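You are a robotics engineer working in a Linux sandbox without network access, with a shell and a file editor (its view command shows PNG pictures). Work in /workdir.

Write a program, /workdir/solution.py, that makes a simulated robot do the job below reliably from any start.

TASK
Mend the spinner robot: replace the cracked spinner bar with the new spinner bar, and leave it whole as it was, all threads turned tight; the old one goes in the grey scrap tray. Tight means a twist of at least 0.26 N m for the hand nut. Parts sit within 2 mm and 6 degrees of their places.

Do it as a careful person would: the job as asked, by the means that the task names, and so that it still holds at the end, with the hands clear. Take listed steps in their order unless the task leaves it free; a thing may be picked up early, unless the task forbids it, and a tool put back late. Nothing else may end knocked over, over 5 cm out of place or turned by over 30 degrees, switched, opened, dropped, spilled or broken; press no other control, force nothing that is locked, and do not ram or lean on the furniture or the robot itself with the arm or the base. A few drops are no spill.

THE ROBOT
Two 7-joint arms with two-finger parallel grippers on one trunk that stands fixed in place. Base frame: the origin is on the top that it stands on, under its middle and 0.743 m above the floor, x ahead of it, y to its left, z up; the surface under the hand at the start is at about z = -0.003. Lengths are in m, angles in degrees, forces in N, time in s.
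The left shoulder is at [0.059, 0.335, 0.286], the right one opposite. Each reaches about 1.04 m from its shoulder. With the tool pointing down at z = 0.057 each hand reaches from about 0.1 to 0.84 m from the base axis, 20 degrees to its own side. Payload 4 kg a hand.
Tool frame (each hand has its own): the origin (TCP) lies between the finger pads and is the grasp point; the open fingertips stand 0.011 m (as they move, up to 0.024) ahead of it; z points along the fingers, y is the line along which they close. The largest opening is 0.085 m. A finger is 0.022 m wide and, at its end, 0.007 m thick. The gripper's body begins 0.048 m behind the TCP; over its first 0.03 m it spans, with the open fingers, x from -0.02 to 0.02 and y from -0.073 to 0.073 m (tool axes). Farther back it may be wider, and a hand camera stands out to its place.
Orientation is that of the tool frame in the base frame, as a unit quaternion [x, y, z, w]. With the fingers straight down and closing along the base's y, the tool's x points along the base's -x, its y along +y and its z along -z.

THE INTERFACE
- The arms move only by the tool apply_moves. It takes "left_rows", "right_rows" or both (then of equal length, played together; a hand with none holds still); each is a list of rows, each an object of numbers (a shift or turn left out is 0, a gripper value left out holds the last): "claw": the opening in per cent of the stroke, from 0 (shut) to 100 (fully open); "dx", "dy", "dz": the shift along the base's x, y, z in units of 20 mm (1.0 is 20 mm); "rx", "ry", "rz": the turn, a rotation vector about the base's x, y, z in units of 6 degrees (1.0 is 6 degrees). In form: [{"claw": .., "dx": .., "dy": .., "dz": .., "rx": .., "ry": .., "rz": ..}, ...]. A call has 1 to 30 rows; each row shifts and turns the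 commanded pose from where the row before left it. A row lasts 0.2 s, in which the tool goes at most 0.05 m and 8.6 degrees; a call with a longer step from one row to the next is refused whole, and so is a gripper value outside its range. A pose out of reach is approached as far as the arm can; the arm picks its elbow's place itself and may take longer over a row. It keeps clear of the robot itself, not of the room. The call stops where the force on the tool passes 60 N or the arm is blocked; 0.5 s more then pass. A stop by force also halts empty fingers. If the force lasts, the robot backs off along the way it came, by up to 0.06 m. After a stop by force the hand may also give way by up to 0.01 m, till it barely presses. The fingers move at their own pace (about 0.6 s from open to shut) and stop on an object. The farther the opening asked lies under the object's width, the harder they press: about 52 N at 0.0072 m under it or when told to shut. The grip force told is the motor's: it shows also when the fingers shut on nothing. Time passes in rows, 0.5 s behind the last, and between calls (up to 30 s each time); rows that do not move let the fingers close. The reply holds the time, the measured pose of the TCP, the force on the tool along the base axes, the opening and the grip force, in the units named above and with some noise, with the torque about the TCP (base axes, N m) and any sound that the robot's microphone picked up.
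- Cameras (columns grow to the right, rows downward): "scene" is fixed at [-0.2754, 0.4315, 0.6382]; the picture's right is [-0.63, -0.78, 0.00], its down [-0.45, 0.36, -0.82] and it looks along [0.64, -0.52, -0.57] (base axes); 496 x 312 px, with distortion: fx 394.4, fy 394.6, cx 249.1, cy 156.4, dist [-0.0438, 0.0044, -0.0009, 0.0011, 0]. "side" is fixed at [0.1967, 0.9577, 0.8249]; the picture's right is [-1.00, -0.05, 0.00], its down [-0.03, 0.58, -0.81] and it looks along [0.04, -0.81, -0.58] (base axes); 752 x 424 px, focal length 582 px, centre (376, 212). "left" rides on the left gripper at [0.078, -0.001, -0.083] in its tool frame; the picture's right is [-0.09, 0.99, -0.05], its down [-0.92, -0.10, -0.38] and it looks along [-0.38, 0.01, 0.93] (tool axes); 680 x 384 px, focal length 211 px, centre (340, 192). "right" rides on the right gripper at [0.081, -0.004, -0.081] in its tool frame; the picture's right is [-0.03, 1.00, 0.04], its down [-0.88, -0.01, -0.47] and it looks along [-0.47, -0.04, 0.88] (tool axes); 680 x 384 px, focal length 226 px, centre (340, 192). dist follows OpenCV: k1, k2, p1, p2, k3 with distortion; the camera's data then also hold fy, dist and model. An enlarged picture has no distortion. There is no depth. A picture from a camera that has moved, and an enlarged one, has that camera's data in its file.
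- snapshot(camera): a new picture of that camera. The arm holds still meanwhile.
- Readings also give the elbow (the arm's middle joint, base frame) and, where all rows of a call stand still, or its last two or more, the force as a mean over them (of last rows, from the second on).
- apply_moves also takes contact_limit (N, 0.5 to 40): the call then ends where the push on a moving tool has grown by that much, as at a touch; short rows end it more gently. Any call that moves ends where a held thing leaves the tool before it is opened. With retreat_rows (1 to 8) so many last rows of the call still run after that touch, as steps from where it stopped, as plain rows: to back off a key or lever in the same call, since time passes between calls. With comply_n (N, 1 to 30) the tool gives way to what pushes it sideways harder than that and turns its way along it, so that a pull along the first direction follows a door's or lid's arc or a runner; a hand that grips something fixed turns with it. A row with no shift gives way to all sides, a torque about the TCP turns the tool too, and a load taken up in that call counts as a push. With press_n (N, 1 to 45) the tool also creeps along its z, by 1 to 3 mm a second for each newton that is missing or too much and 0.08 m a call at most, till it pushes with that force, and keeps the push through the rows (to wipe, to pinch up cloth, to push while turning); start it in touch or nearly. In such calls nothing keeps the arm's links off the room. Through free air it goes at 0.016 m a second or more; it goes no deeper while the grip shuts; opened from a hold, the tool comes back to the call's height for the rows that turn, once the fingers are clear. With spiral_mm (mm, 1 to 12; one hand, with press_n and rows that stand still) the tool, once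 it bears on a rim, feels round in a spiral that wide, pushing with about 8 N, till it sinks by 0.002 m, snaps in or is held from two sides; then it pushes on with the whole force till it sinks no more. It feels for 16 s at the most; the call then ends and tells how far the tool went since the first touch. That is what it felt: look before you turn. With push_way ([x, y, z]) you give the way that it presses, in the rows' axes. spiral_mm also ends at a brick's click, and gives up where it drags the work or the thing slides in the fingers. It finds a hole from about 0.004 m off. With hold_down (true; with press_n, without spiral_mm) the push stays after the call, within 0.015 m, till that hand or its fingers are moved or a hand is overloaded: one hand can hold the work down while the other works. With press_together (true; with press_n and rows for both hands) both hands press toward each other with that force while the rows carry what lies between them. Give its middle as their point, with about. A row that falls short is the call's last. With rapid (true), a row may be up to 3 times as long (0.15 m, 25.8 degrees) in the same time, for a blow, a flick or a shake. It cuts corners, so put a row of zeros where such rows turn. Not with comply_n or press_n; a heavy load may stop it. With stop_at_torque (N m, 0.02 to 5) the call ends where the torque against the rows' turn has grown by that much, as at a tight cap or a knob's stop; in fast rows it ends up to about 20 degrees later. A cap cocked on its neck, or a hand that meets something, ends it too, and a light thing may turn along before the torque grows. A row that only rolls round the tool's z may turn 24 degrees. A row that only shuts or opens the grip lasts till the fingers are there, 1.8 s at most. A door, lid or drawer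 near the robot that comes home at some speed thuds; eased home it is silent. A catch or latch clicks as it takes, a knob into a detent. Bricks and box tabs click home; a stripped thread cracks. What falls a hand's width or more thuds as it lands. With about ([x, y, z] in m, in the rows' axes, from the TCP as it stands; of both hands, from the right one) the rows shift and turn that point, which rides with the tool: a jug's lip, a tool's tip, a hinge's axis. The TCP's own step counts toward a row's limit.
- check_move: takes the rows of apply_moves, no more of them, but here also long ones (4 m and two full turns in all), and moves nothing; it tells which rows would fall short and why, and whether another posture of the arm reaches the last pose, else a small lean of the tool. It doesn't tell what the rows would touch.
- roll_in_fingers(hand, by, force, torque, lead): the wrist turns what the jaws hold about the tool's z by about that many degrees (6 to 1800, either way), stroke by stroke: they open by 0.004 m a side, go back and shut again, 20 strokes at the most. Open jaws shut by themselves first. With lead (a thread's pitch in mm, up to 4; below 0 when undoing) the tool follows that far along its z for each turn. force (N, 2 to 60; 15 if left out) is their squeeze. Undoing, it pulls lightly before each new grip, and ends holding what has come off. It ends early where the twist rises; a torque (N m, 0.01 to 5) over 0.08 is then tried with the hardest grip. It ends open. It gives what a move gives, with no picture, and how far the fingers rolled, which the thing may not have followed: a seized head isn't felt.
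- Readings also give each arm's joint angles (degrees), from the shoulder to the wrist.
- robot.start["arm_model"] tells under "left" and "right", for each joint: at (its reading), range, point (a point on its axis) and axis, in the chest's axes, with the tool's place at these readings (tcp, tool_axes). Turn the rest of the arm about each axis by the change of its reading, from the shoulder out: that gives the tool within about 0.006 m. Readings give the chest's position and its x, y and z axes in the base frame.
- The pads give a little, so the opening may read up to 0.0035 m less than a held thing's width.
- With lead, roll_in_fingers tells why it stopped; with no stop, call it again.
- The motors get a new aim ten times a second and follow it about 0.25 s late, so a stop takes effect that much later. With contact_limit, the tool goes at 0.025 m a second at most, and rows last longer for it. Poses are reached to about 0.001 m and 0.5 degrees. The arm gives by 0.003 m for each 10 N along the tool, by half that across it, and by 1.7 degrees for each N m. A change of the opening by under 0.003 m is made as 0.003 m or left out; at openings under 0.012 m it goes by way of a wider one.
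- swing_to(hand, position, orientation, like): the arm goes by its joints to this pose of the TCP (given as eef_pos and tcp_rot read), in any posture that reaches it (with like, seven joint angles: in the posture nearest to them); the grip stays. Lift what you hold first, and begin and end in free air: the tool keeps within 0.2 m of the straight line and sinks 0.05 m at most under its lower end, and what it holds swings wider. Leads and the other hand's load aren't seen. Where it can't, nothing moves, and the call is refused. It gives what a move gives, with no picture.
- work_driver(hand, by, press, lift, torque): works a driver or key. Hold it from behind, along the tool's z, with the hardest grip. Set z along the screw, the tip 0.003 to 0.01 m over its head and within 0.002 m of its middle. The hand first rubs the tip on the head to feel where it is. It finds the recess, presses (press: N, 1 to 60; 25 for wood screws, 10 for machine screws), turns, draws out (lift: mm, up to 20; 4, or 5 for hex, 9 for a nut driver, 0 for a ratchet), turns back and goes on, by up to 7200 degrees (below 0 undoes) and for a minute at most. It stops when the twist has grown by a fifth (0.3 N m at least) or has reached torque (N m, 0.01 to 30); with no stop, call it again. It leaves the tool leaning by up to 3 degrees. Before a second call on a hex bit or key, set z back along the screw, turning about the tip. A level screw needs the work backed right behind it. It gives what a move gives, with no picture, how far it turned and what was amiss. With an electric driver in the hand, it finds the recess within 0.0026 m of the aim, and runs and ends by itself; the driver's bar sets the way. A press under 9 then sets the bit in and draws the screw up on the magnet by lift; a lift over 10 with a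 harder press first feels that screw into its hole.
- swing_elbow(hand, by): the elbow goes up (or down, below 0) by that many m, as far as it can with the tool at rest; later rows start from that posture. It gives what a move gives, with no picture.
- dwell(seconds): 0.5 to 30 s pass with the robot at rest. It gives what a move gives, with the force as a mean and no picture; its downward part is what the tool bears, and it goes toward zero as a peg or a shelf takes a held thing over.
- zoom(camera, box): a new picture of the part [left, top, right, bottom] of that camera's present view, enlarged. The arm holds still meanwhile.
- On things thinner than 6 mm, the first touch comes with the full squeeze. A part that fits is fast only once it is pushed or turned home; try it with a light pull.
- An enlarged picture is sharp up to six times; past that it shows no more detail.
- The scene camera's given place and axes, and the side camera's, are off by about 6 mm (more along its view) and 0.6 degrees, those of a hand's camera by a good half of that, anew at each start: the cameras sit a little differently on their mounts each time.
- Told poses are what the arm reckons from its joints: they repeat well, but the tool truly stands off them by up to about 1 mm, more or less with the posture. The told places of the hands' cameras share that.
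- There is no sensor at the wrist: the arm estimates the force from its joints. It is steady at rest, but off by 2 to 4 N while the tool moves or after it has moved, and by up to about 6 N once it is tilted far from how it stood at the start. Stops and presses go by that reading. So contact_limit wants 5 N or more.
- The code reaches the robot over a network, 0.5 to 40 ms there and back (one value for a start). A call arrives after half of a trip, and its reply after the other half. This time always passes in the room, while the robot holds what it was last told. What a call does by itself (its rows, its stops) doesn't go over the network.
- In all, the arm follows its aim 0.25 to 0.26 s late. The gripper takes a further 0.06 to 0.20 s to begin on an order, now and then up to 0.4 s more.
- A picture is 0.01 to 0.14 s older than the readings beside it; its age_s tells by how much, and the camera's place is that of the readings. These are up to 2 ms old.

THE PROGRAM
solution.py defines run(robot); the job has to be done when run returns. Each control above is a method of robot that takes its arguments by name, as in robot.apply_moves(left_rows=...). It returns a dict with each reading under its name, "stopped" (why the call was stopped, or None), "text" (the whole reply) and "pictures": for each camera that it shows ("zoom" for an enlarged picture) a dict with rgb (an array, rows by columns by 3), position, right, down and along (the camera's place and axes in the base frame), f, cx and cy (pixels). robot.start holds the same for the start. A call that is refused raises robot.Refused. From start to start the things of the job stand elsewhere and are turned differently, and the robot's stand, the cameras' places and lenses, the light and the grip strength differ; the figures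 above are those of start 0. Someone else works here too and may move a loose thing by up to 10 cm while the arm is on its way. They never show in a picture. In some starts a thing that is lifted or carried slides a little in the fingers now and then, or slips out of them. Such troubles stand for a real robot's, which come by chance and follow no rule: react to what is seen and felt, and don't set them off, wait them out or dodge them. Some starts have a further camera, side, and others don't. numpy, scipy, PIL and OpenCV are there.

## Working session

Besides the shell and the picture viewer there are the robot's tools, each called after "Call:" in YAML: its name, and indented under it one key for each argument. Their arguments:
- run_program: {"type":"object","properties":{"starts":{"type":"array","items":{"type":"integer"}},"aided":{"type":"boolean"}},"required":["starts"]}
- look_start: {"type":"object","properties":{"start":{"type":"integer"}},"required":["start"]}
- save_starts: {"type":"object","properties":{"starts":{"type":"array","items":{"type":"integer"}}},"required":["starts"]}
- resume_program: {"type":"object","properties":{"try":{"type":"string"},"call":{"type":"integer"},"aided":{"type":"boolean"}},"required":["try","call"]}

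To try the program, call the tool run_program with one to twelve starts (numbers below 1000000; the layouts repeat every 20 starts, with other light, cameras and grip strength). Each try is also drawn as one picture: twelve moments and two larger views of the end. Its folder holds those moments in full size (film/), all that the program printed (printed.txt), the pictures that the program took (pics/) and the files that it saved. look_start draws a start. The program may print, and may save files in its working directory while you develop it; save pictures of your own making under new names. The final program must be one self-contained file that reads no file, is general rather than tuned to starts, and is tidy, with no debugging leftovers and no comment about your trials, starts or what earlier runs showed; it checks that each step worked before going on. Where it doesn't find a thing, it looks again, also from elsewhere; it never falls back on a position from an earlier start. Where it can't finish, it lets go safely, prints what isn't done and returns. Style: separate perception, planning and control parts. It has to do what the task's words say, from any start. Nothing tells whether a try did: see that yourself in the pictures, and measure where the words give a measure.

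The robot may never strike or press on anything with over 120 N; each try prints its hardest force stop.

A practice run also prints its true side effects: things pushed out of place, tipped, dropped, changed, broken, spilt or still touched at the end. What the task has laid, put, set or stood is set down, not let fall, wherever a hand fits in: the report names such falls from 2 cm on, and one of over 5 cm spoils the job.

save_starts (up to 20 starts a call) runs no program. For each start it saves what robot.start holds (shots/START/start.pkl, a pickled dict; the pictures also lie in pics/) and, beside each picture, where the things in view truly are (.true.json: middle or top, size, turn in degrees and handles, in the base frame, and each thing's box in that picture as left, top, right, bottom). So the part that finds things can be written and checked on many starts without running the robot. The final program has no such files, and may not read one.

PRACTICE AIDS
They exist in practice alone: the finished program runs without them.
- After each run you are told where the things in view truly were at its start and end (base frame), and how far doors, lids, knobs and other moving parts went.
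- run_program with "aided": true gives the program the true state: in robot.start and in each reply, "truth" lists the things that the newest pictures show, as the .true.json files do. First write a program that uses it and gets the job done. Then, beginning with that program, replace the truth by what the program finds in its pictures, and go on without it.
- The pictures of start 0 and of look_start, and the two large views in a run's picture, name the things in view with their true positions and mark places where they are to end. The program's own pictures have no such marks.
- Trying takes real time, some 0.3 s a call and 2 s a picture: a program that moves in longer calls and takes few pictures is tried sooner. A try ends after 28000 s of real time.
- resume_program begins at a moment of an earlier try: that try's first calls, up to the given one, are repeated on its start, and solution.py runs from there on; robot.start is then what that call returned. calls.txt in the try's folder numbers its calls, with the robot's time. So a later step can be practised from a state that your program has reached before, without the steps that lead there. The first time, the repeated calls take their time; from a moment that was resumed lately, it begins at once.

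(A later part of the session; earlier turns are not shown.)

```bash
cd /workdir && cat dev/build.sh && wc -l src/*.py && cat src/20_models.py && cat src/60_job.py
```

```text
#!/bin/bash
# usage: build.sh [extra files appended]
cd /workdir; cat src/[0-9]*.py "$@" > solution.py; cat src/[0-9]*.py > dev/sol.py; python3 -m pyflakes solution.py 2>/dev/null; python3 -c "import ast;ast.parse(open('solution.py').read())"
  105 src/10_geometry.py
  135 src/20_models.py
  258 src/30_perception.py
   63 src/35_perception2.py
  117 src/40_planning.py
  138 src/50_control.py
  586 src/60_job.py
 1402 total

# ======================================================================================
# Models: the nominal build of the spinner robot, scaled to the size that is measured
# ======================================================================================

# The chassis frame lies on the deck under the shaft: x along the bar, y toward the wheels.
DECK_SCREWS = MM * np.array([(side * x, y, 0) for x, y in ((46.2, 33.75), (46.2, -28.95), (28.9, -57.85))
                             for side in (1, -1)])
DECK_HEIGHT = 40.2 * MM
SHAFT_TOP = 58.5 * MM
THREAD_PITCH = 1.25 * MM
TRAY_HEIGHT = 26.5 * MM
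TRAY_FLOOR = 4.0 * MM


@dataclass(frozen=True)
class Colour:
    """A range of hue, saturation and brightness (1 is the picture's bright level)."""
    hue: float = 0.0
    spread: float = 180.0
    saturation: tuple = (0.0, 1.0)
    brightness: tuple = (0.0, np.inf)

    def mask(self, rgb):
        hue, saturation, brightness = cv2.split(cv2.cvtColor(rgb, cv2.COLOR_RGB2HSV))
        return ((abs(wrap(hue - self.hue)) <= self.spread)
                & (saturation >= self.saturation[0]) & (saturation <= self.saturation[1])
                & (brightness > self.brightness[0]) & (brightness <= self.brightness[1]))


TEAL = Colour(176, 36, (0.2, 1.0))
PURPLE = Colour(278, 36, (0.23, 1.0))
RED = Colour(0, 21, (0.45, 1.0))
YELLOW = Colour(46, 20, (0.42, 1.0))
GREY = Colour(saturation=(0.0, 0.28), brightness=(0.3, np.inf))
BLACK = Colour(brightness=(0.0, 0.5))


def circle(radius, z, count=48):
    return along(np.arange(count) * 360 / count) * np.reshape(radius, (-1, 1)) + UP * z


def star(z, count=96):
    return circle(16.8 + 1.23 * np.cos(6 * np.arange(count) * 2 * np.pi / count), z, count)


def rectangle(x_from, x_to, half_width, z, spacing=2.5):
    corners = np.array([(x_from, -half_width, z), (x_to, -half_width, z),
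                        (x_to, half_width, z), (x_from, half_width, z)])
    return np.concatenate([np.linspace(a, b, round(length(b - a) / spacing), endpoint=False)
                           for a, b in zip(corners, np.roll(corners, -1, axis=0))])


def edges_of(outline, outer_slope, inner_slope):
    """Edge samples round an outline given in mm: point, tangent and the two faces' normals.

    A slope is the elevation of a face's normal: 0 for a side, 90 for a top, -90 for an underside.
    """
    steps = np.roll(outline, -1, axis=0) - outline
    tangents = steps / length(steps)[:, None]
    outward = np.cross(tangents, UP)
    normals = [outward * np.cos(slope) + UP * np.sin(slope)
               for slope in np.radians([outer_slope, inner_slope])]
    return np.stack([(outline + steps / 2) * MM, tangents, *normals], axis=1)


def foot(outline):
    return edges_of(outline, 0, -90)


def rim(outline):
    return edges_of(outline, 0, 90)


def brow(outline):
    """A rounded rim, which is sharp only where it is seen from across the top."""
    return edges_of(outline, 180, 180)


def marking(outline):
    return edges_of(outline, 90, 90)


@dataclass(eq=False)
class Part:
    """A thing to be found by its edges. Its frame lies in the middle of its underside."""
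    name: str
    edges: np.ndarray
    colour: Colour
    coloured: np.ndarray        # points on its top that show the colour
    symmetry: float             # the least turn that leaves it the same; 0 if it is round
    height: float
    width: float = 0.0          # between the fingers, along its y
    seat: float = 0.0           # its height over the deck when it is fitted
    proud: float = 0.0          # about how much higher it stays when it is only laid on the shaft
    wear: float = 0.0           # the share of its edges that are too chipped or dull to be seen
    pose: Pose = None           # where it was last known to be

    @property
    def radius(self):
        return float(length(self.edges[:, 0, :2]).max())


def spinner_parts(scale):
    """The cap, the nut, the collar, the cracked bar and the new bar."""
    def part(name, edges, colour, coloured, symmetry, *measures, wear=0.0):
        edges = np.concatenate(edges)
        edges[:, 0] *= scale
        return Part(name, edges, colour, coloured * MM * scale, symmetry,
                    *(measure * MM * scale for measure in measures), wear=wear)

    cap = [foot(circle(8.7, 0)), edges_of(circle(8.7, 13.5), 0, 45), edges_of(circle(4.85, 17.4), 45, 90)]
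    nut = [foot(star(4.2)), rim(star(14.25)), marking(circle(5.8, 14.3)), marking(circle(4.13, 14.3))]
    collar = [foot(circle(14.5, 0)), rim(circle(14.5, 11.6)), marking(circle(4.35, 11.6))]
    blade = np.concatenate([foot(rectangle(-55, 55, 15.4, 0)), rim(rectangle(-55, 55, 15.4, 11.6))])
    bar = [blade[abs(blade[:, 0, 0]) < 52 * MM], marking(circle(4.4, 11.6, 24))]
    for side in (1, -1):
        tooth = foot(rectangle(*sorted((side * 53.5, side * 71.2)), 15.3, 0))
        tooth[abs(tooth[:, 0, 0]) < 54 * MM, 0, 2] = 11.6 * MM      # its inner side stands on the blade
        bar += [tooth, brow(rectangle(*sorted((side * 54.9, side * 71.8)), 15.3, 14.2)),
                marking(circle(2.8, 11.6, 16) + (side * 11.6, 0, 0))]
    paint = rectangle(-48, 48, 7, 11.6, 7.0)
    return (part("cap", cap, RED, circle(4, 17.4, 12), 0, 17.4, 17.4, 50.2, 1.2),
            part("nut", nut, BLACK, circle(11, 14.5, 12), 60, 14.5, 32.0, 33.6, 7.0),
            part("collar", collar, GREY, circle(10, 11.6, 12), 0, 11.6, 28.0, 22.0),
            part("cracked bar", bar, PURPLE, paint, 180, 11.6, 31.0, 10.4, wear=0.15),
            part("new bar", bar, YELLOW, paint, 180, 11.6, 31.0, 10.4))


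def scrap_tray(pose, long, wide):
    half_length, half_width, top = long / 2 / MM, wide / 2 / MM, TRAY_HEIGHT / MM
    return Part("scrap tray", rim(rectangle(-half_length, half_length, half_width, top)),
                Colour(saturation=(0.0, 0.3)), rectangle(-half_length + 9, half_length - 9, half_width - 9, top, 15),
                180, TRAY_HEIGHT, pose=pose)



# ======================================================================================
# The job
# ======================================================================================

FIRM_PRESS, LIGHT_PRESS = 42.0, 10.0    # keep the light chassis from lifting or turning
SOFT_BITE = 3 * MM                      # by which the opening lies under a part's width in a soft grip
STROKE_DEPTH = 6 * MM                   # by which the fingers reach lower to turn the nut than to carry it
SEAT_DOUBT = 3 * MM                     # how far off its seat a seated part may be measured
GRASP_LEANS = range(-30, 31, 6)
ATTEMPTS = 6


class Repair:
    def __init__(self, robot):
        readings = dict(robot.start)
        self.left, self.right = Arm(robot, "left", readings), Arm(robot, "right", readings)
        self.arm = self.left
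        self.chassis = Pose((self.left.hand.position + self.right.hand.position) / 2).at_height(DECK_HEIGHT)
        self.scale = 1.0
        self.parts, self.tray, self.free_points = (), None, None
        self.on_shaft = set()
        self.held, self.in_hand = None, None

    # ---- What is known ----------------------------------------------------------------

    @property
    def board(self):
        """The point of the board under the shaft."""
        return self.chassis @ (-UP * DECK_HEIGHT * self.scale)

    @property
    def safe_z(self):
        return self.chassis.z + 0.125

    @property
    def other_arm(self):
        return self.right if self.arm is self.left else self.left

    def seat_of(self, part):
        return self.chassis @ Pose(UP * part.seat)

    def obstacles(self, but):
        body = np.concatenate([rectangle(-68, 68, 62, 5, 8) - (0, 8, 0), np.outer(np.arange(0, 60, 8), UP)])
        things = [thing for thing in (*self.parts, self.tray) if thing is not but]
        return np.concatenate([self.chassis @ (body * MM), *(thing.pose @ thing.edges[::3, 0] for thing in things)])

    def easiest(self, part, hands):
        obstacles = self.obstacles(but=part)
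        return min(hands, key=lambda hand: awkwardness(self.arm.reach, hand, part.width + FINGER_PLAY, obstacles))

    # ---- Getting about ----------------------------------------------------------------

    def go(self, goal, gap=None):
        """Take the working hand to a pose, with the other hand out of its way."""
        other = self.other_arm
        aside = goal.position[1] + other.reach.side * 0.3
        if other.reach.side * (aside - other.hand.position[1]) > 0.03:
            other.travel(Pose((0.36, aside, 0.32)), self.safe_z)
        self.arm.travel(goal, self.safe_z, gap)

    def overviews(self, centre, radius=None):
        """Pictures of the bench from above a point, then from round about."""
        for shift in ((0, 0), (0, -0.12), (0, 0.12), (-0.08, 0), (0.08, 0)):
            self.go(Pose((min(centre[0], 0.37) + shift[0], centre[1] + shift[1], 0.32)), None if self.held else STROKE)
            yield self.arm.look(centre, radius)

    # ---- Finding things ---------------------------------------------------------------

    def calibrate_camera(self, guess):
        """Measure the chassis and the working arm's camera together; tells whether that worked."""
        pictures = []
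        for view in calibration_views(self.arm.reach, guess.position):
            if pictures:
                self.arm.move(view)
            else:
                self.go(view, STROKE)
            pictures.append(self.arm.look(guess.position, 0.088))
        matches = [match for picture in pictures if (match := match_screws(picture, guess, 1.0, 0.16))]
        guess, _, numbers = max(matches, key=lambda match: len(match[2]), default=(None, None, ()))
        if len(numbers) < 5:
            return False
        sightings = [(picture.told_camera, *match[1:]) for picture in pictures
                     if (match := match_screws(picture, guess, 1.0, 0.16)) and len(match[2]) >= 3
                     and abs(wrap(match[0].yaw - guess.yaw)) < 5]
        error, chassis, scale, misfit = calibrate(sightings, guess)
        if len(sightings) < 5 or misfit > 0.8:
            return False
        self.arm.camera_error = error
        self.place_chassis(chassis)
        if not self.parts:
            self.scale = scale
        return True

    def place_chassis(self, pose):
        for part in self.on_shaft:
            part.pose = pose @ self.chassis.inverse @ part.pose
        self.chassis = pose

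    def sight_chassis(self, radius=0.088):
        """Renew the chassis' pose from where the hand is; tells whether it was seen.

        The farther it seems to have moved, the more of its screws have to bear that out.
        """
        match = match_screws(self.arm.look(self.chassis.position, radius), self.chassis, self.scale, 0.02)
        if match is None:
            return False
        pose, _, numbers = match
        moved = self.chassis.inverse @ pose
        doubt = length(moved.position) / (8 * MM) + abs(moved.yaw) / 15
        if len(numbers) < min(4, 2 + int(doubt)):
            return False
        self.place_chassis(pose)
        return True

    def search_chassis(self):
        for turn in (0, 70, -70):
            heading = self.arm.reach.easy_heading(self.chassis.position) + turn
            self.go(viewpoint(self.chassis.position, heading, 0.2, (0.06, 0)))
            if self.sight_chassis(0.16):
                return
        raise Failure("the spinner robot is lost from sight")

    def go_over_chassis(self, goal):
        """Go to a hand pose over the chassis and look at it, following it if it has moved."""
        goal = self.chassis.inverse @ goal
        for _ in range(4):
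            expected = self.chassis
            self.go(self.chassis @ goal)
            if not self.sight_chassis():
                self.search_chassis()
            elif length(self.chassis.position - expected.position) < 5 * MM:
                return
        raise Failure("the spinner robot does not stay in sight")

    def locate_tray(self, viewed_from):
        for picture in self.overviews(viewed_from):
            if tray := find_tray(picture, self.board):
                self.tray = tray
                return picture
        raise Failure("the scrap tray is not to be found")

    def measure(self, part, grasp, freedom, reach):
        """Renew a part's pose from two views on the way down to a grasp; tells whether it is there."""
        self.go(grasp.shifted(-0.06 * along(grasp.yaw)).at_height(self.safe_z), STROKE)
        pictures = [self.arm.look(part.pose @ (UP * part.height), part.radius + reach)]
        guesses = search(pictures[0], part, part.pose, reach, 30)
        if not guesses:
            return False
        guess, support = fit(pictures, part, guesses[0], freedom)
        if support < LEAST_SUPPORT:
            return False
        self.arm.move(grasp.shifted(guess.position - part.pose.position).at_height(self.safe_z))
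        self.arm.move(self.arm.hand.at_height(min(grasp.z + 0.06, self.safe_z - 0.02)))
        pictures.append(self.arm.look(guess @ (UP * part.height), part.radius + 0.012))
        pose, support = fit(pictures, part, guess, freedom)
        if support >= LEAST_SUPPORT:
            part.pose = pose
        return support >= LEAST_SUPPORT

    def whereabouts(self, part):
        """Where a loose part may be: where it was left, then what looks like it round about or on the deck."""
        below = Pose(part.pose.position).at_height(self.board[2])
        if part.pose.z < self.chassis.z:
            yield part.pose
        for centre, reach in ((below, 0.18), (self.chassis, 0.07)):
            for picture in self.overviews(centre.position, 0.18):
                yield from search(picture, part, centre, reach, 90, 2)

    def locate(self, part):
        """Find a loose part and leave the arm that suits it just over it."""
        for guess in self.whereabouts(part):
            part.pose = guess
            if self.measure(part, self.choose_arm(part), LYING, 0.02):
                return
        raise Failure(f"the {part.name} is not to be found")

    def has_slipped(self):
        return self.arm.gap < self.held.width - 6 * MM

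    def check_held(self):
        if self.has_slipped():
            raise Failure(f"the {self.held.name} slipped from the fingers")

    def measure_held(self):
        self.check_held()
        part, hand = self.held, self.arm.hand
        picture = self.arm.look(hand @ self.in_hand @ (UP * part.height / 2), 1.15 * part.radius + 0.01)
        pose, support = fit_in_fingers(picture, part, hand @ self.in_hand)
< truncated lines 338-400 >
...+ GRIP_HEIGHT + 0.02):
            self.arm.move(start.at_height(z), 5 * MM)
            if not self.sight_chassis():
                self.arm.feel_to(start)
                raise Failure(f"the chassis comes along with the {self.held.name}")
        self.measure_held()
        self.on_shaft.discard(self.held)

    def fetch(self, part):
        """Get a part into the hand, from the shaft or from wherever it lies."""
        if part in self.on_shaft:
            self.grip_on_shaft(part)
            self.draw_off_shaft()
        elif part is not self.held:
            self.locate(part)
            grasp = self.nearest_grasp(part, GRASP_LEANS)
            on_deck = part.pose.z > self.chassis.z - 0.015
            if on_deck and part in (self.old_bar, self.new_bar):
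                grasp = end_grasp(part, grasp, self.chassis.position)
                self.arm.move(grasp.at_height(self.arm.hand.z))
            self.reach_round(part, grasp)
            self.grip(part)
            self.arm.move(self.arm.hand.shifted(UP * 0.02), 0.01)

    def hand_for(self, pose):
        """The easiest hand pose that brings the held part to a pose."""
        return self.easiest(self.held, [each @ self.in_hand.inverse for each in equivalents(self.held, pose)])

    def set_down(self, hand, play=FINGER_PLAY):
        self.go(hand.shifted(UP * 0.03))
        touched = self.arm.feel_to(hand.shifted(-UP * 0.012))
        self.check_held()
        if not touched or self.arm.hand.z > hand.z + 0.012:
            raise Failure(f"the {self.held.name} does not come to rest where it should")
        self.release(play)

    def park(self):
        """Stand the held part on a bare spot of the board."""
        while len(self.free_points):
            spot = parking_spot(self.arm.reach, self.free_points, self.board, self.obstacles(but=self.held))
            hand = self.hand_for(Pose(spot))
            self.go(hand.at_height(self.safe_z))
            if is_bare(self.arm.look(spot, 0.05), spot):
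                return self.set_down(hand)
            self.free_points = self.free_points[length(self.free_points - spot) > 0.04]
        raise Failure("there is no room on the board")

    def put_on_shaft(self):
        """Thread the held part over the shaft and lower it till it rests."""
        part, tip = self.held, SHAFT_TOP * self.scale
        for offset in (0, 0, 1.7 * MM, -1.7 * MM):
            seat = self.chassis.inverse @ self.hand_for(self.seat_of(part)) @ Pose((offset, 0, 0)) @ self.in_hand
            self.go_over_chassis(self.chassis @ seat.at_height(tip + 0.02) @ self.in_hand.inverse)
            self.measure_held()
            for height in (tip + 0.01, tip + 0.003):
                self.arm.move(self.chassis @ seat.at_height(height) @ self.in_hand.inverse, 5 * MM)
            self.arm.feel_to(self.chassis @ seat.shifted(-UP * 0.008) @ self.in_hand.inverse)
            self.check_held()
            if (self.arm.hand @ self.in_hand).z < self.seat_of(part).z + 2 * part.proud + SEAT_DOUBT:
                self.on_shaft.add(part)
                return self.release()
        raise Failure(f"the {part.name} does not go over the shaft")

    # ---- The cap ----------------------------------------------------------------------

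    def pull_cap(self):
        """Pull the cap off while the other hand holds the chassis down by its bar."""
        holder, cap = self.other_arm, self.cap
        rest = holder.hand
        spot = self.chassis @ (0.034 * np.sign(self.chassis.axes[1, 0]) * holder.reach.side, 0, self.collar.seat)
        hold = holder_pose(holder.reach, spot)
        grasp = min(grasps(cap), key=lambda hand: along(hand.yaw) @ along(hold.yaw)
                    + 9 * (abs(self.arm.reach.twist(hand)) > 100))
        self.go(grasp.shifted((0, -0.15 * holder.reach.side, 0)).at_height(self.safe_z + 0.03), STROKE)
        ready = hold.shifted(0.04 * along(hold.yaw) + 0.13 * UP)
        hold = self.chassis.inverse @ hold
        holder.swing(ready)
        try:
            self.sight_chassis()
            holder.move(self.chassis @ hold.shifted(UP * 0.015), gap=0)
            if not holder.feel_to(self.chassis @ hold.shifted(-UP * 0.01)):
                raise Failure("the holding hand misses the bar")
            holder.press(FIRM_PRESS)
            self.arm.move(self.nearest_grasp(cap).at_height(self.chassis.z + 0.11))
            if not self.sight_chassis():
                raise Failure("the spinner robot is lost from sight")
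            self.reach_round(cap, self.nearest_grasp(cap))
            self.grip(cap)
            self.arm.move(self.arm.hand.shifted(UP * 0.028), 4 * MM)
        finally:
            holder.press(0)
            holder.move(holder.hand.shifted(0.012 * UP + 0.005 * along(holder.hand.yaw)))
            holder.move(holder.hand.shifted(0.08 * along(holder.hand.yaw) + 0.03 * UP))
            holder.move(holder.hand.shifted(0.12 * UP), gap=STROKE)
            holder.swing(rest)
        self.draw_off_shaft()

    def push_cap_home(self):
        """Press on the cap with the shut fingertips till it has snapped in, or harder than any cap needs."""
        arm, cap = self.arm, self.cap
        cap.pose = self.seat_of(cap)
        self.go_over_chassis(self.easiest(cap, grasps(cap)).at_height(self.chassis.z + 0.11))
        touch = self.nearest_grasp(cap).at_height(cap.pose.z + cap.height - FINGERTIP_EDGE[2])
        arm.set_gap(0)
        arm.move(touch.shifted(UP * 0.007))
        if not arm.feel_to(touch.shifted(-UP * 0.007), 1.5 * MM):
            raise Failure("the cap is not on the shaft")
        for force in np.arange(12, 70, 7):
            arm.press(force)
            if "snap" in arm.sounds or arm.reading("contact_force")[2] > 49:
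                break
        arm.press(0)
        arm.move(touch.shifted(UP * 0.02))

    # ---- The nut ----------------------------------------------------------------------

    def sight_nut(self, sense):
        """Look at the nut, and reach round the flats where a stroke begins; gives its pose on the chassis."""
        def first_grasp():
            return min(grasps(self.nut), key=lambda hand: abs(reach.twist(hand) + 90 * sense - 5 * reach.side))

        reach, nut = self.arm.reach, self.nut
        self.go_over_chassis(first_grasp().at_height(self.chassis.z + 0.1))
        guess = Pose.level(self.chassis.position, nut.pose.yaw).at_height(nut.pose.z)
        picture = self.arm.look(guess @ (UP * nut.height), 0.03)
        for found in search(picture, nut, guess, 0.008, 30):
            ray = found @ (UP * nut.height) - picture.camera.pose.position
            to_shaft = ray * ((guess.position - found.position)[:2] @ ray[:2]) / (ray[:2] @ ray[:2])
            pose, support = fit([picture], nut, found.shifted(to_shaft), ON_THREAD)
            if support >= LEAST_SUPPORT:
                nut.pose = pose
                self.reach_round(nut, first_grasp().shifted(-UP * STROKE_DEPTH))
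                return self.chassis.inverse @ pose
        raise Failure("the nut is not to be seen on the shaft")

    def turn_nut(self, angle, force):
        """Turn the nut by an angle (above 0 undoes it), bearing down on it."""
        self.grip(self.nut, firmly=force == FIRM_PRESS)
        self.arm.play_through(self.arm.press_rows(force) + turn_rows(angle, THREAD_PITCH))

    def turn_back(self, angle):
        """Let go of the nut after a stroke, and get ready for the next."""
        arm, nut, self.held = self.arm, self.nut, None
        nut.pose = nut.pose @ Pose.level(UP * THREAD_PITCH * angle / 360, angle)
        arm.play_through(arm.press_rows(0) + [claw_row(STROKE)] + turn_rows(-angle) + rows_for())
        seen = self.sight_chassis()
        off = arm.hand.inverse @ self.nearest_grasp(nut).shifted(-UP * STROKE_DEPTH)
        if not seen or length(off.position[:2]) > 4 * MM or abs(off.yaw) > 8:
            self.sight_nut(np.sign(angle))
        elif abs(off.z) > 1 * MM:
            arm.play(rows_for(UP * off.z))

    def undo_nut(self):
        first = self.sight_nut(+1)
        self.turn_nut(20, FIRM_PRESS)
        self.release()
        if abs(wrap(self.sight_nut(+1).yaw - first.yaw, 60)) < 8:
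            if first.z > self.nut.seat + self.nut.proud / 2:
                return      # it only lies on the end of the thread
            raise Failure("the nut does not come loose")
        for strokes in (4, 4, 4, 3, 2, 2, 2, 2, 2, 2):
            before = self.nut.pose.z
            for _ in range(strokes):
                self.turn_nut(180, LIGHT_PRESS)
                self.turn_back(180)
            self.sight_nut(+1)
            if self.nut.pose.z - before < 0.45 * strokes * THREAD_PITCH / 2:
                return
        raise Failure("the nut does not come off its thread")

    def run_nut_down(self):
        """Turn the nut down to within about a turn of its seat."""
        for _ in range(8):
            strokes = min(4, int((self.sight_nut(-1).z - self.nut.seat - 1.1 * MM) / (THREAD_PITCH / 2)))
            if strokes <= 0:
                return
            for _ in range(strokes):
                self.turn_nut(-180, LIGHT_PRESS)
                self.turn_back(-180)
        raise Failure("the nut does not run down its thread")

    # ---- The steps; each can be taken up again after a failure ------------------------

    def survey(self):
        """find the spinner robot, the scrap tray and the new bar"""
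        middle = self.chassis.position
        self.right.swing(Pose((0.38, middle[1] - 0.33, 0.34)))
        self.left.swing(Pose((0.37, middle[1], 0.34)))
        for picture in self.overviews(middle):
            spot = spot_chassis(picture, self.chassis.z)
            if spot is not None and self.calibrate_camera(Pose(spot)):
                break
        else:
            raise Failure("the spinner robot is not to be found")
        self.parts = self.cap, self.nut, self.collar, self.old_bar, self.new_bar = spinner_parts(self.scale)
        self.on_shaft = set(self.parts) - {self.new_bar}
        for part in self.on_shaft:
            part.pose = self.seat_of(part)
        picture = self.locate_tray(self.board)
        self.free_points = bare_wood(picture, self.board)
        self.new_bar.pose = (*search(picture, self.new_bar, Pose(self.board), 0.4, 90), Pose(self.board))[0]

    def remove_cap(self):
        """pull off the cap"""
        if self.cap in self.on_shaft:
            self.pull_cap()
        self.fetch(self.cap)
        self.park()

    def remove_nut(self):
        """undo the hand nut"""
        if self.nut in self.on_shaft:
            self.undo_nut()
        self.fetch(self.nut)
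        self.park()

    def remove_collar(self):
        """lift off the collar"""
        self.fetch(self.collar)
        self.park()

    def scrap_old_bar(self):
        """put the cracked bar in the scrap tray"""
        bar = self.old_bar
        self.fetch(bar)
        beside_tray = self.tray.pose.position + (0, 0.2, 0)
        self.locate_tray(beside_tray)
        self.measure_held()
        self.set_down(self.hand_for(self.tray.pose.shifted(UP * TRAY_FLOOR)), 10 * MM)
        for pose in search(self.locate_tray(beside_tray), bar, bar.pose, 0.12, 90):
            bar.pose = pose
        if length((bar.pose.position - self.tray.pose.position)[:2]) > 0.03:
            raise Failure("the cracked bar is not in the tray")

    def fit_new_bar(self):
        """fit the new bar"""
        self.fetch(self.new_bar)
        self.put_on_shaft()
        self.check_seated(self.new_bar)

    def fit_collar(self):
        """put the collar back"""
        self.fetch(self.collar)
        self.put_on_shaft()
        self.check_seated(self.collar)

    def fit_nut(self):
        """put the hand nut back"""
        self.fetch(self.nut)
        self.put_on_shaft()

    def tighten_nut(self):
        """turn the hand nut tight"""
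        arm, twists = self.arm, []
        self.run_nut_down()
        for _ in range(6):
            self.grip(self.nut)
            arm.press(FIRM_PRESS)
            twists.append(arm.reading("ft_torque")[2])
            self.sight_chassis()
            yaw = self.chassis.yaw
            for _ in range(18):
                arm.play_through(turn_rows(-10, THREAD_PITCH))
                twists.append(arm.reading("ft_torque")[2])
                self.sight_chassis()
                dragged = wrap(yaw - self.chassis.yaw) > 4      # only a tight nut turns the pressed chassis
                if dragged or is_tight(twists):
                    return self.release()
            self.turn_back(-180)
        raise Failure("the nut does not tighten")

    def check_nut(self):
        """see that the hand nut is down"""
        self.check_seated(self.nut)

    def fit_cap(self):
        """push the cap home"""
        self.left.sounds = self.right.sounds = ""
        if self.cap not in self.on_shaft:
            self.fetch(self.cap)
            self.put_on_shaft()
        self.push_cap_home()
        self.check_seated(self.cap)

    # ---- When something goes wrong ----------------------------------------------------

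    def recover(self):
        """Let go of anything but a loose part, lift the hand clear, and see where a lost part went."""
        arm, part = self.arm, self.held
        arm.play(arm.press_rows(0) + rows_for(count=4))
        lost = part is not None and self.has_slipped()
        if lost:
            part.pose = arm.hand @ self.in_hand
        if lost or part in self.on_shaft:
            self.held = None
        if not self.held:
            arm.set_gap(arm.gap + FINGER_PLAY)
        arm.play(arm.rows_to(arm.hand.at_height(max(arm.hand.z, self.safe_z)), 0.01))
        if lost and length((part.pose.position - self.chassis.position)[:2]) < 0.02:
            self.on_shaft.discard(part)
            if self.measure_on_shaft(part, part.proud):
                self.on_shaft.add(part)

    def attempt(self, step):
        for _ in range(ATTEMPTS):
            try:
                step()
                return True
            except Failure as trouble:
                print(f"Trying to {step.__doc__}: {trouble}.")
            with suppress(Failure):
                self.recover()
        return False

    def empty_hand(self):
        """set down what is still held"""
        if self.held:
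            self.park()

    def retire(self):
        self.attempt(self.empty_hand)
        for arm in (self.left, self.right):
            with suppress(Failure):
                arm.move(arm.hand.at_height(max(arm.hand.z, 0.26)))


def run(robot):
    job = Repair(robot)
    steps = [job.survey, job.remove_cap, job.remove_nut, job.remove_collar, job.scrap_old_bar,
             job.fit_new_bar, job.fit_collar, job.fit_nut, job.tighten_nut, job.check_nut, job.fit_cap]
    while steps and job.attempt(steps[0]):
        steps.pop(0)
    job.retire()
    print("Not done: " + "; ".join(step.__doc__ for step in steps) + "." if steps else "The spinner robot is mended.")
```

```bash
cd /workdir && cat src/30_perception.py
```

```text
# ======================================================================================
# Perception
# ======================================================================================

# How a camera sits off its told place, as in Pose.nudged.
NO_CAMERA_ERROR = np.zeros(6)
CAMERA_ERROR_SPREAD = np.array([3.0, 3.0, 6.0, 0.3, 0.3, 0.3])

# How far a part may be off its guessed pose, as in Pose.nudged.
LYING = np.array([4.0, 4.0, 6.0, 3.0, 6.0, 6.0])
HELD = np.array([4.0, 1.0, 2.0, 0.7, 5.0, 3.0])
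ON_SHAFT = np.array([1.0, 1.0, 4.0, 1.0, 1.0, 6.0])
ON_THREAD = np.array([0.01, 0.01, 4.0, 0.01, 0.01, 6.0])

# Shares of a part's edges that a picture bears out.
LEAST_SUPPORT, GOOD_SUPPORT = 0.5, 0.62


class Camera:
    """A pinhole camera with x to the picture's right, y down and z along the view."""

    def __init__(self, pose, focal, centre):
        self.pose, self.focal, self.centre = pose, focal, centre

    def corrected(self, error):
        return Camera(self.pose.nudged(error), self.focal, self.centre)

    def project(self, points):
        seen = self.pose.inverse @ points
        return self.centre + self.focal * seen[..., :2] / np.maximum(seen[..., 2:], MM)

    def on_plane(self, pixels, z):
        slopes = (pixels - self.centre) / self.focal
        rays = slopes @ self.pose.axes[:, :2].T + self.pose.axes[:, 2]
        return self.pose.position + rays * (z - self.pose.z) / np.minimum(rays[..., 2:], -1e-3)


class Picture:
    def __init__(self, data, camera_error):
        axes = Rotation.from_matrix(np.c_[data["right"], data["down"], data["along"]]).as_matrix()
        centre = np.array([data["cx"], data["cy"]]) - 0.5
        self.told_camera = Camera(Pose(data["position"], axes), data["f"], centre)
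        self.camera = self.told_camera.corrected(camera_error)
        rgb = cv2.GaussianBlur(np.asarray(data["rgb"], np.float32), (0, 0), 0.8)
        self.rgb = rgb / np.float32(max(np.percentile(rgb.max(axis=2), 85), 1))

    def shows(self, pixels):
        return np.all((pixels > 2) & (pixels < np.array(self.rgb.shape[1::-1]) - 3), axis=-1)

    def sample(self, pixels):
        return cv2.remap(self.rgb, pixels.astype(np.float32), None, cv2.INTER_LINEAR,
                         borderMode=cv2.BORDER_REPLICATE)

    def visible_edges(self, part, pose):
        """The part's edge samples that face the camera and fall within the picture."""
        eye = pose.inverse @ self.camera.pose.position
        facing = np.einsum("efk,ek->ef", part.edges[:, 2:], eye - part.edges[:, 0]).max(axis=1) > 0
        return part.edges[facing & self.shows(self.camera.project(pose @ part.edges[:, 0]))]


class TopView:
    """A picture laid onto a level square round a point; rows run along x, columns along y."""

    def __init__(self, picture, centre, half_size, cell):
        self.cell, self.middle = cell, int(np.ceil(half_size / cell))
        steps = np.arange(-self.middle, self.middle + 1) * cell
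        self.points = centre + np.stack(np.meshgrid(steps, steps, 0.0, indexing="ij"), axis=-1)[:, :, 0]
        pixels = picture.camera.project(self.points)
        self.rgb, self.valid = picture.sample(pixels), picture.shows(pixels)

    @cached_property
    def edge_field(self):
        """Complex numbers: the size (up to 1) tells how clear an edge is, the phase twice its normal's angle."""
        across_x, across_y = np.gradient(cv2.GaussianBlur(self.rgb, (0, 0), 1.0), axis=(0, 1))
        field = ((across_x + 1j * across_y) ** 2).sum(axis=2)
        return self.valid * field / (abs(field) + 0.04 * np.sqrt(abs(field)) + 1e-9)

    def depth_inside(self, mask):
        return ndimage.distance_transform_edt(mask) * self.cell

    def regions(self, mask, least_area):
        labels, _ = ndimage.label(mask & self.valid)
        areas = np.bincount(labels.ravel())[1:] * self.cell ** 2
        return [labels == index + 1 for index in np.argsort(-areas) if areas[index] >= least_area]


# ---- The chassis, by the screws in its deck -------------------------------------------

def spot_chassis(picture, deck_z):
    """Roughly where a purple bar lies over a teal deck, or None."""
    view = TopView(picture, picture.camera.pose.at_height(deck_z).position, 0.6, 2 * MM)
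    purple, teal = (ndimage.uniform_filter((colour.mask(view.rgb) & view.valid).astype(float), 45)
                    for colour in (PURPLE, TEAL))
    score = ndimage.gaussian_filter(np.minimum(purple, 0.3) * teal, 8)
    return view.points.reshape(-1, 3)[score.argmax()] if score.max() > 0.02 else None


def screw_heads(picture, deck_z):
    """The pixels of the small round islands in teal."""
    tealness = picture.rgb @ (-1.0, 0.6, 0.4) / (picture.rgb.max(axis=2) + 0.02)
    deck = tealness[TEAL.mask(picture.rgb)]
    labels, _ = ndimage.label(tealness < 0.5 * np.median(np.append(deck, 0.3)))
    heads = []
    for index, box in enumerate(ndimage.find_objects(labels), 1):
        pixels = (np.argwhere(labels[box] == index) + [side.start for side in box])[:, ::-1]
        if 12 <= len(pixels) <= 2000 and picture.shows(pixels).all():
            spread = np.linalg.eigvalsh(np.cov(picture.camera.on_plane(pixels, deck_z)[:, :2].T))
            narrow, wide = 4 * np.sqrt(abs(spread))
            if 3.5 * MM < narrow and wide < min(7.5 * MM, 1.35 * narrow):
                heads.append(pixels.mean(axis=0))
    return np.reshape(heads, (-1, 2))


def match_screws(picture, guess, scale, size_tolerance):
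    """Pair screw heads with the deck's pattern: (chassis pose, pixels, screw numbers), or None."""
    pixels = screw_heads(picture, guess.z)
    points = picture.camera.on_plane(pixels, guess.z)
    near = length(points - guess.position) < 0.2
    pixels, seen, pattern = pixels[near], points[near] @ (1, 1j, 0), DECK_SCREWS @ (1, 1j, 0) * scale
    best, best_rank = None, -np.inf
    for (a, b), (i, j) in product(combinations(seen, 2), permutations(pattern, 2)):
        turn = (b - a) / (j - i)
        if abs(abs(turn) - 1) > size_tolerance:
            continue
        misses = abs(seen[:, None] - (a + (pattern - i) * turn))
        hits = misses.min(axis=1) < 1.2 * MM
        numbers = misses.argmin(axis=1)[hits]
        turn = np.vdot(pattern[numbers] - pattern[numbers].mean(), seen[hits])
        origin = np.mean(seen[hits] - pattern[numbers] * turn / abs(turn))
        pose = Pose.level((origin.real, origin.imag, guess.z), np.angle(turn, deg=True))
        rank = hits.sum() - length(pose.position - guess.position) - abs(wrap(pose.yaw - guess.yaw)) / 360
        if rank > best_rank:
            best, best_rank = (pose, pixels[hits], numbers), rank
    return best


def calibrate(sightings, guess):
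    """Fit the camera's error and the chassis' pose and scale to screws seen from several sides.

    A sighting is (camera as told, pixels, screw numbers). Also gives the misfit in pixels.
    """
    def unpack(values):
        return values[:6], guess.nudged([*values[6:9], 0, 0, values[9]]), 1 + values[10] / 100

    def misses(values):
        error, pose, scale = unpack(values)
        return np.concatenate([camera.corrected(error).project(pose @ (DECK_SCREWS[numbers] * scale)) - pixels
                               for camera, pixels, numbers in sightings]).ravel()

    values = least_squares(lambda values: np.r_[misses(values) / 0.4, values[:6] / CAMERA_ERROR_SPREAD],
                           np.zeros(11), loss="soft_l1", f_scale=2.0).x
    return *unpack(values), float(np.median(abs(misses(values))))


# ---- Parts, by their edges ------------------------------------------------------------

def search(picture, part, guess, reach, turn_reach, count=1):
    """The likeliest poses of a part within a level distance and a turn of the guess."""
    cell = max(0.35 * MM, part.radius / 90, reach / 130)
    centre = guess @ (UP * part.height)
    view = TopView(picture, centre, reach + part.radius + 2 * part.height, cell)
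    coloured = (part.colour.mask(view.rgb) & view.valid).astype(np.float32)
    span = int(reach / cell)

    def flattened(points):
        return (picture.camera.on_plane(picture.camera.project(points), centre[2]) - centre)[:, :2]

    def mean_over(image, points, weights):
        corners = np.round(flattened(points) / cell).astype(int) + view.middle - span
        corners = np.clip(corners, 0, 2 * (view.middle - span))
        return sum(weight * image[row:row + 2 * span + 1, column:column + 2 * span + 1]
                   for (row, column), weight in zip(corners, weights)).real / len(points)

    turn_reach = min(turn_reach, part.symmetry / 2)
    turn_steps = int(np.ceil(np.radians(turn_reach) * part.radius / (3 * cell)))
    poses = [Pose(guess.position, rotation(UP * turn) @ guess.axes)
             for turn in np.linspace(-turn_reach, turn_reach, 2 * turn_steps + 1)]
    scores = []
    for pose in poses:
        edges = picture.visible_edges(part, pose)
        if len(edges) < 20:
            return []
        tangents = flattened(pose @ (edges[:, 0] + MM * edges[:, 1])) - flattened(pose @ edges[:, 0])
        phases = -np.exp(-2j * np.arctan2(tangents[:, 1], tangents[:, 0]))
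        scores.append(mean_over(view.edge_field, pose @ edges[:, 0], phases)
                      * (0.5 + mean_over(coloured, pose @ part.coloured, np.ones(len(part.coloured)))))
    best, best_turn = np.max(scores, axis=0), np.argmax(scores, axis=0)
    peaks = np.argwhere((best == ndimage.maximum_filter(best, 15)) & (best > 0.1))
    peaks = sorted(map(tuple, peaks), key=lambda peak: -best[peak])[:count]
    return [poses[best_turn[peak]].shifted(np.array([peak[0] - span, peak[1] - span, 0]) * cell) for peak in peaks]


def match_edges(picture, part, pose, reach):
    """Look across each visible edge for a step in colour.

    Gives the edge points, the pixels of the steps, the edges' normals scaled from pixels
    to metres at the part, and whether each step is a clear one.
    """
    edges = picture.visible_edges(part, pose)
    pixels = picture.camera.project(pose @ edges[:, 0])
    tangents = picture.camera.project(pose @ (edges[:, 0] + MM * edges[:, 1])) - pixels
    normals = tangents[:, ::-1] * (1, -1) / length(tangents)[:, None]
    pixel_size = (picture.camera.pose.inverse @ pose.position)[2] / picture.camera.focal
    half = max(3, int(np.ceil(reach / pixel_size)))
    offsets = np.arange(-4 * half - 4, 4 * half + 5) / 4
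    profiles = picture.sample(pixels[:, None] + offsets[:, None] * normals[:, None])
    steps, offsets = length(profiles[:, 8:] - profiles[:, :-8]), offsets[4:-4]
    peaks = steps * (steps == ndimage.maximum_filter1d(steps, 9, axis=1, mode="constant", cval=np.inf))
    chosen = np.argmax(peaks / (peaks + 0.1) * np.exp(-(offsets / half) ** 2), axis=1)
    clear = peaks[np.arange(len(edges)), chosen] > 0.035
    return edges[:, 0], pixels + offsets[chosen, None] * normals, normals * pixel_size, clear


def fit(pictures, part, guess, freedom, reaches=(2 * MM, 1.2 * MM, 0.8 * MM)):
    """Refine a pose on the edges in some pictures: (pose, the least share of edges that they bear out).

    `freedom` tells how far the guess may be off in the part's own axes, as in Pose.nudged.
    """
    def misses(change, matches):
        pose = guess.nudged(change * freedom)
        return [((picture.camera.project(pose @ points) - pixels) * normals).sum(axis=1)[clear]
                for picture, (points, pixels, normals, clear) in zip(pictures, matches)]

    change = np.zeros(6)
    for reach in reaches:
        pose = guess.nudged(change * freedom)
        if any(len(picture.visible_edges(part, pose)) < 20 for picture in pictures):
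            return guess, 0.0
        matches = [match_edges(picture, part, pose, reach) for picture in pictures]

        def cost(change):
            scaled = np.concatenate(misses(change, matches)) / (reach / 4)
            return np.r_[np.sign(scaled) * np.sqrt(np.log1p(scaled ** 2)) / 3, change]

        change = least_squares(cost, change).x
    support = min(np.sum(abs(miss) < reaches[-1] / 2) / len(match[0])
                  for miss, match in zip(misses(change, matches), matches))
    return guess.nudged(change * freedom), support / (1 - part.wear)


def fit_in_fingers(picture, part, guess):
    """The pose of a held part, which may have slid or tipped between the pads: (pose, support).

    One picture tells the depth poorly, so a pose straight below the guess is believed more readily.
    """
    def credit(result):
        return result[1] - 0.06 * min(length((result[0].position - guess.position)[:2]) / MM, 2.5)

    best = guess, 0.0
    for tip in (0, 7, -7, 14, -14):
        for slide in (0, 2.5, -2.5, -5, -7.5, -10):
            for found in search(picture, part, guess.nudged((0, 0, slide, 0, tip, 0)), 0.012, 4):
                best = max(best, fit([picture], part, found, HELD), key=credit)
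        if best[1] > GOOD_SUPPORT:
            break
    return best
```

```bash
cd /workdir && cat src/35_perception2.py src/10_geometry.py
```

```text
# ---- The board and the tray -----------------------------------------------------------

def wood_mask(view):
    """The cells that are warmer in colour than the bench round the board."""
    red, green, blue = cv2.split(view.rgb)
    warmth = np.clip((0.7 * red + 0.3 * green - blue) / (view.rgb.max(axis=2) + 0.05), 0, 0.5)
    levels = np.uint8(warmth * 500)
    lit = view.valid & (view.rgb.max(axis=2) > 0.4)
    limit, _ = cv2.threshold(levels[lit], 0, 1, cv2.THRESH_OTSU)
    return lit & (levels > limit) & (green > blue)


def enclosing_rectangle(points):
    """(pose with x along the longer side, length, width) of the least rectangle round level points."""
    corners = cv2.boxPoints(cv2.minAreaRect(np.float32(points[:, :2] / MM))) * MM
    short, long = sorted((corners[1] - corners[0], corners[2] - corners[1]), key=length)
    return Pose.level((*corners.mean(axis=0), points[0, 2]), bearing(long)), length(long), length(short)


def bare_wood(picture, centre):
    """Points on the board round `centre` that have room for a small part."""
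    view = TopView(picture, centre, 0.35, 2 * MM)
    roomy = view.depth_inside(ndimage.binary_closing(wood_mask(view))) > 0.033
    return view.points[::6, ::6][roomy[::6, ::6]]


def is_bare(picture, spot):
    """Whether nothing lies on the board round a spot."""
    view = TopView(picture, spot, 0.028, 0.5 * MM)
    return np.mean(abs(view.edge_field[length(view.points - spot) < 0.028]) > 0.4) < 0.01


def find_tray(picture, centre):
    """The most rectangular dull, dark patch of the tray's size round a point on the board, or None."""
    view = TopView(picture, centre + UP * TRAY_HEIGHT, 0.5, 2 * MM)
    dull = ~wood_mask(view) & Colour(saturation=(0.0, 0.4)).mask(view.rgb) & view.valid
    brightness, best, best_fill = view.rgb.max(axis=2), None, 0.88
    for level in np.arange(0.35, 0.9, 0.05):
        dark = ndimage.binary_fill_holes(ndimage.binary_closing(dull & (brightness < level)))
        core = view.depth_inside(dark) > 0.014
        for region in view.regions(view.depth_inside(~core) <= 0.014, 0.01):
            pose, long, wide = enclosing_rectangle(view.points[region])
            fill = region.sum() * view.cell ** 2 / ((long + view.cell) * (wide + view.cell))
            if 0.16 < long < 0.26 and 0.07 < wide < 0.12 and fill > best_fill:
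                best, best_fill = scrap_tray(pose.at_height(centre[2]), long, wide), fill
    return best


# ---- The nut's tightness --------------------------------------------------------------

def is_tight(twists):
    """Whether twists (N m), read at rest and then every ten degrees, have risen well over the 0.26 asked for.

    The reading is coarse and has an offset, so the last three count together, over those of the free nut;
    the fewer there are of these, the more it takes.
    """
    free = twists[:1]
    for twist in twists[1:-3]:
        if twist - np.median(free) < 0.3:
            free.append(twist)
    return np.minimum(np.subtract(twists[-3:], np.median(free)), 0.55).sum() > 0.98 + 0.3 / len(free)

"""Replace the cracked bar of a spinner robot.

The shaft carries, from the top down, a push-fit cap, a hand nut, a collar and the bar.
They come off in that order, the old bar goes into the scrap tray, and the new bar and
the three small parts go on in the reverse order.

Lengths are in metres, angles in degrees and forces in newtons, in the base frame.
"""
from contextlib import suppress
from dataclasses import dataclass
from functools import cached_property
from itertools import combinations, permutations, product

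import cv2
import numpy as np
from scipy import ndimage
from scipy.optimize import least_squares
from scipy.spatial.transform import Rotation

MM = 0.001
UP = np.array([0.0, 0.0, 1.0])


class Failure(Exception):
    """A step cannot be completed."""


# ======================================================================================
# Geometry
# ======================================================================================

def wrap(angle, period=360.0):
    return (angle + period / 2) % period - period / 2


def along(heading):
    """Level unit vector(s) toward a heading."""
    radians = np.radians(heading)
    return np.stack([np.cos(radians), np.sin(radians), np.zeros_like(radians)], axis=-1)


def bearing(vector):
    return float(np.degrees(np.arctan2(vector[1], vector[0])))


def length(vectors):
    return np.linalg.norm(vectors, axis=-1)


def rotation(vector):
    return Rotation.from_rotvec(vector, degrees=True).as_matrix()


def rotation_vector(matrix):
    return Rotation.from_matrix(matrix).as_rotvec(degrees=True)


class Pose:
    """A frame. `pose @ other` chains frames, and `pose @ points` maps points out of it."""

    def __init__(self, position=(0, 0, 0), axes=np.eye(3)):
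        self.position = np.array(position, float)
        self.axes = np.array(axes, float)

    @classmethod
    def level(cls, position, yaw=0.0):
        return cls(position, rotation(UP * yaw))

    def __matmul__(self, other):
        if isinstance(other, Pose):
            return Pose(self @ other.position, self.axes @ other.axes)
        return np.asarray(other) @ self.axes.T + self.position

    @property
    def inverse(self):
        return Pose(-self.position @ self.axes, self.axes.T)

    @property
    def z(self):
        return float(self.position[2])

    @property
    def tilt(self):
        return float(np.degrees(np.arccos(np.clip(self.axes[2, 2], -1, 1))))

    @property
    def lean(self):
        """The level rotation vector that tips the vertical onto this frame's z."""
        hinge = np.cross(UP, self.axes[:, 2])
        return hinge / max(length(hinge), 1e-12) * self.tilt

    @property
    def yaw(self):
        return bearing(rotation(-self.lean) @ self.axes[:, 0])

    def shifted(self, shift):
        return Pose(self.position + shift, self.axes)

    def at_height(self, z):
        return self.shifted(UP * (z - self.z))

    def nudged(self, change):
        """Moved in its own axes by three shifts (mm) and three turns."""
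        return self @ Pose(np.asarray(change[:3]) * MM, rotation(change[3:6]))
```

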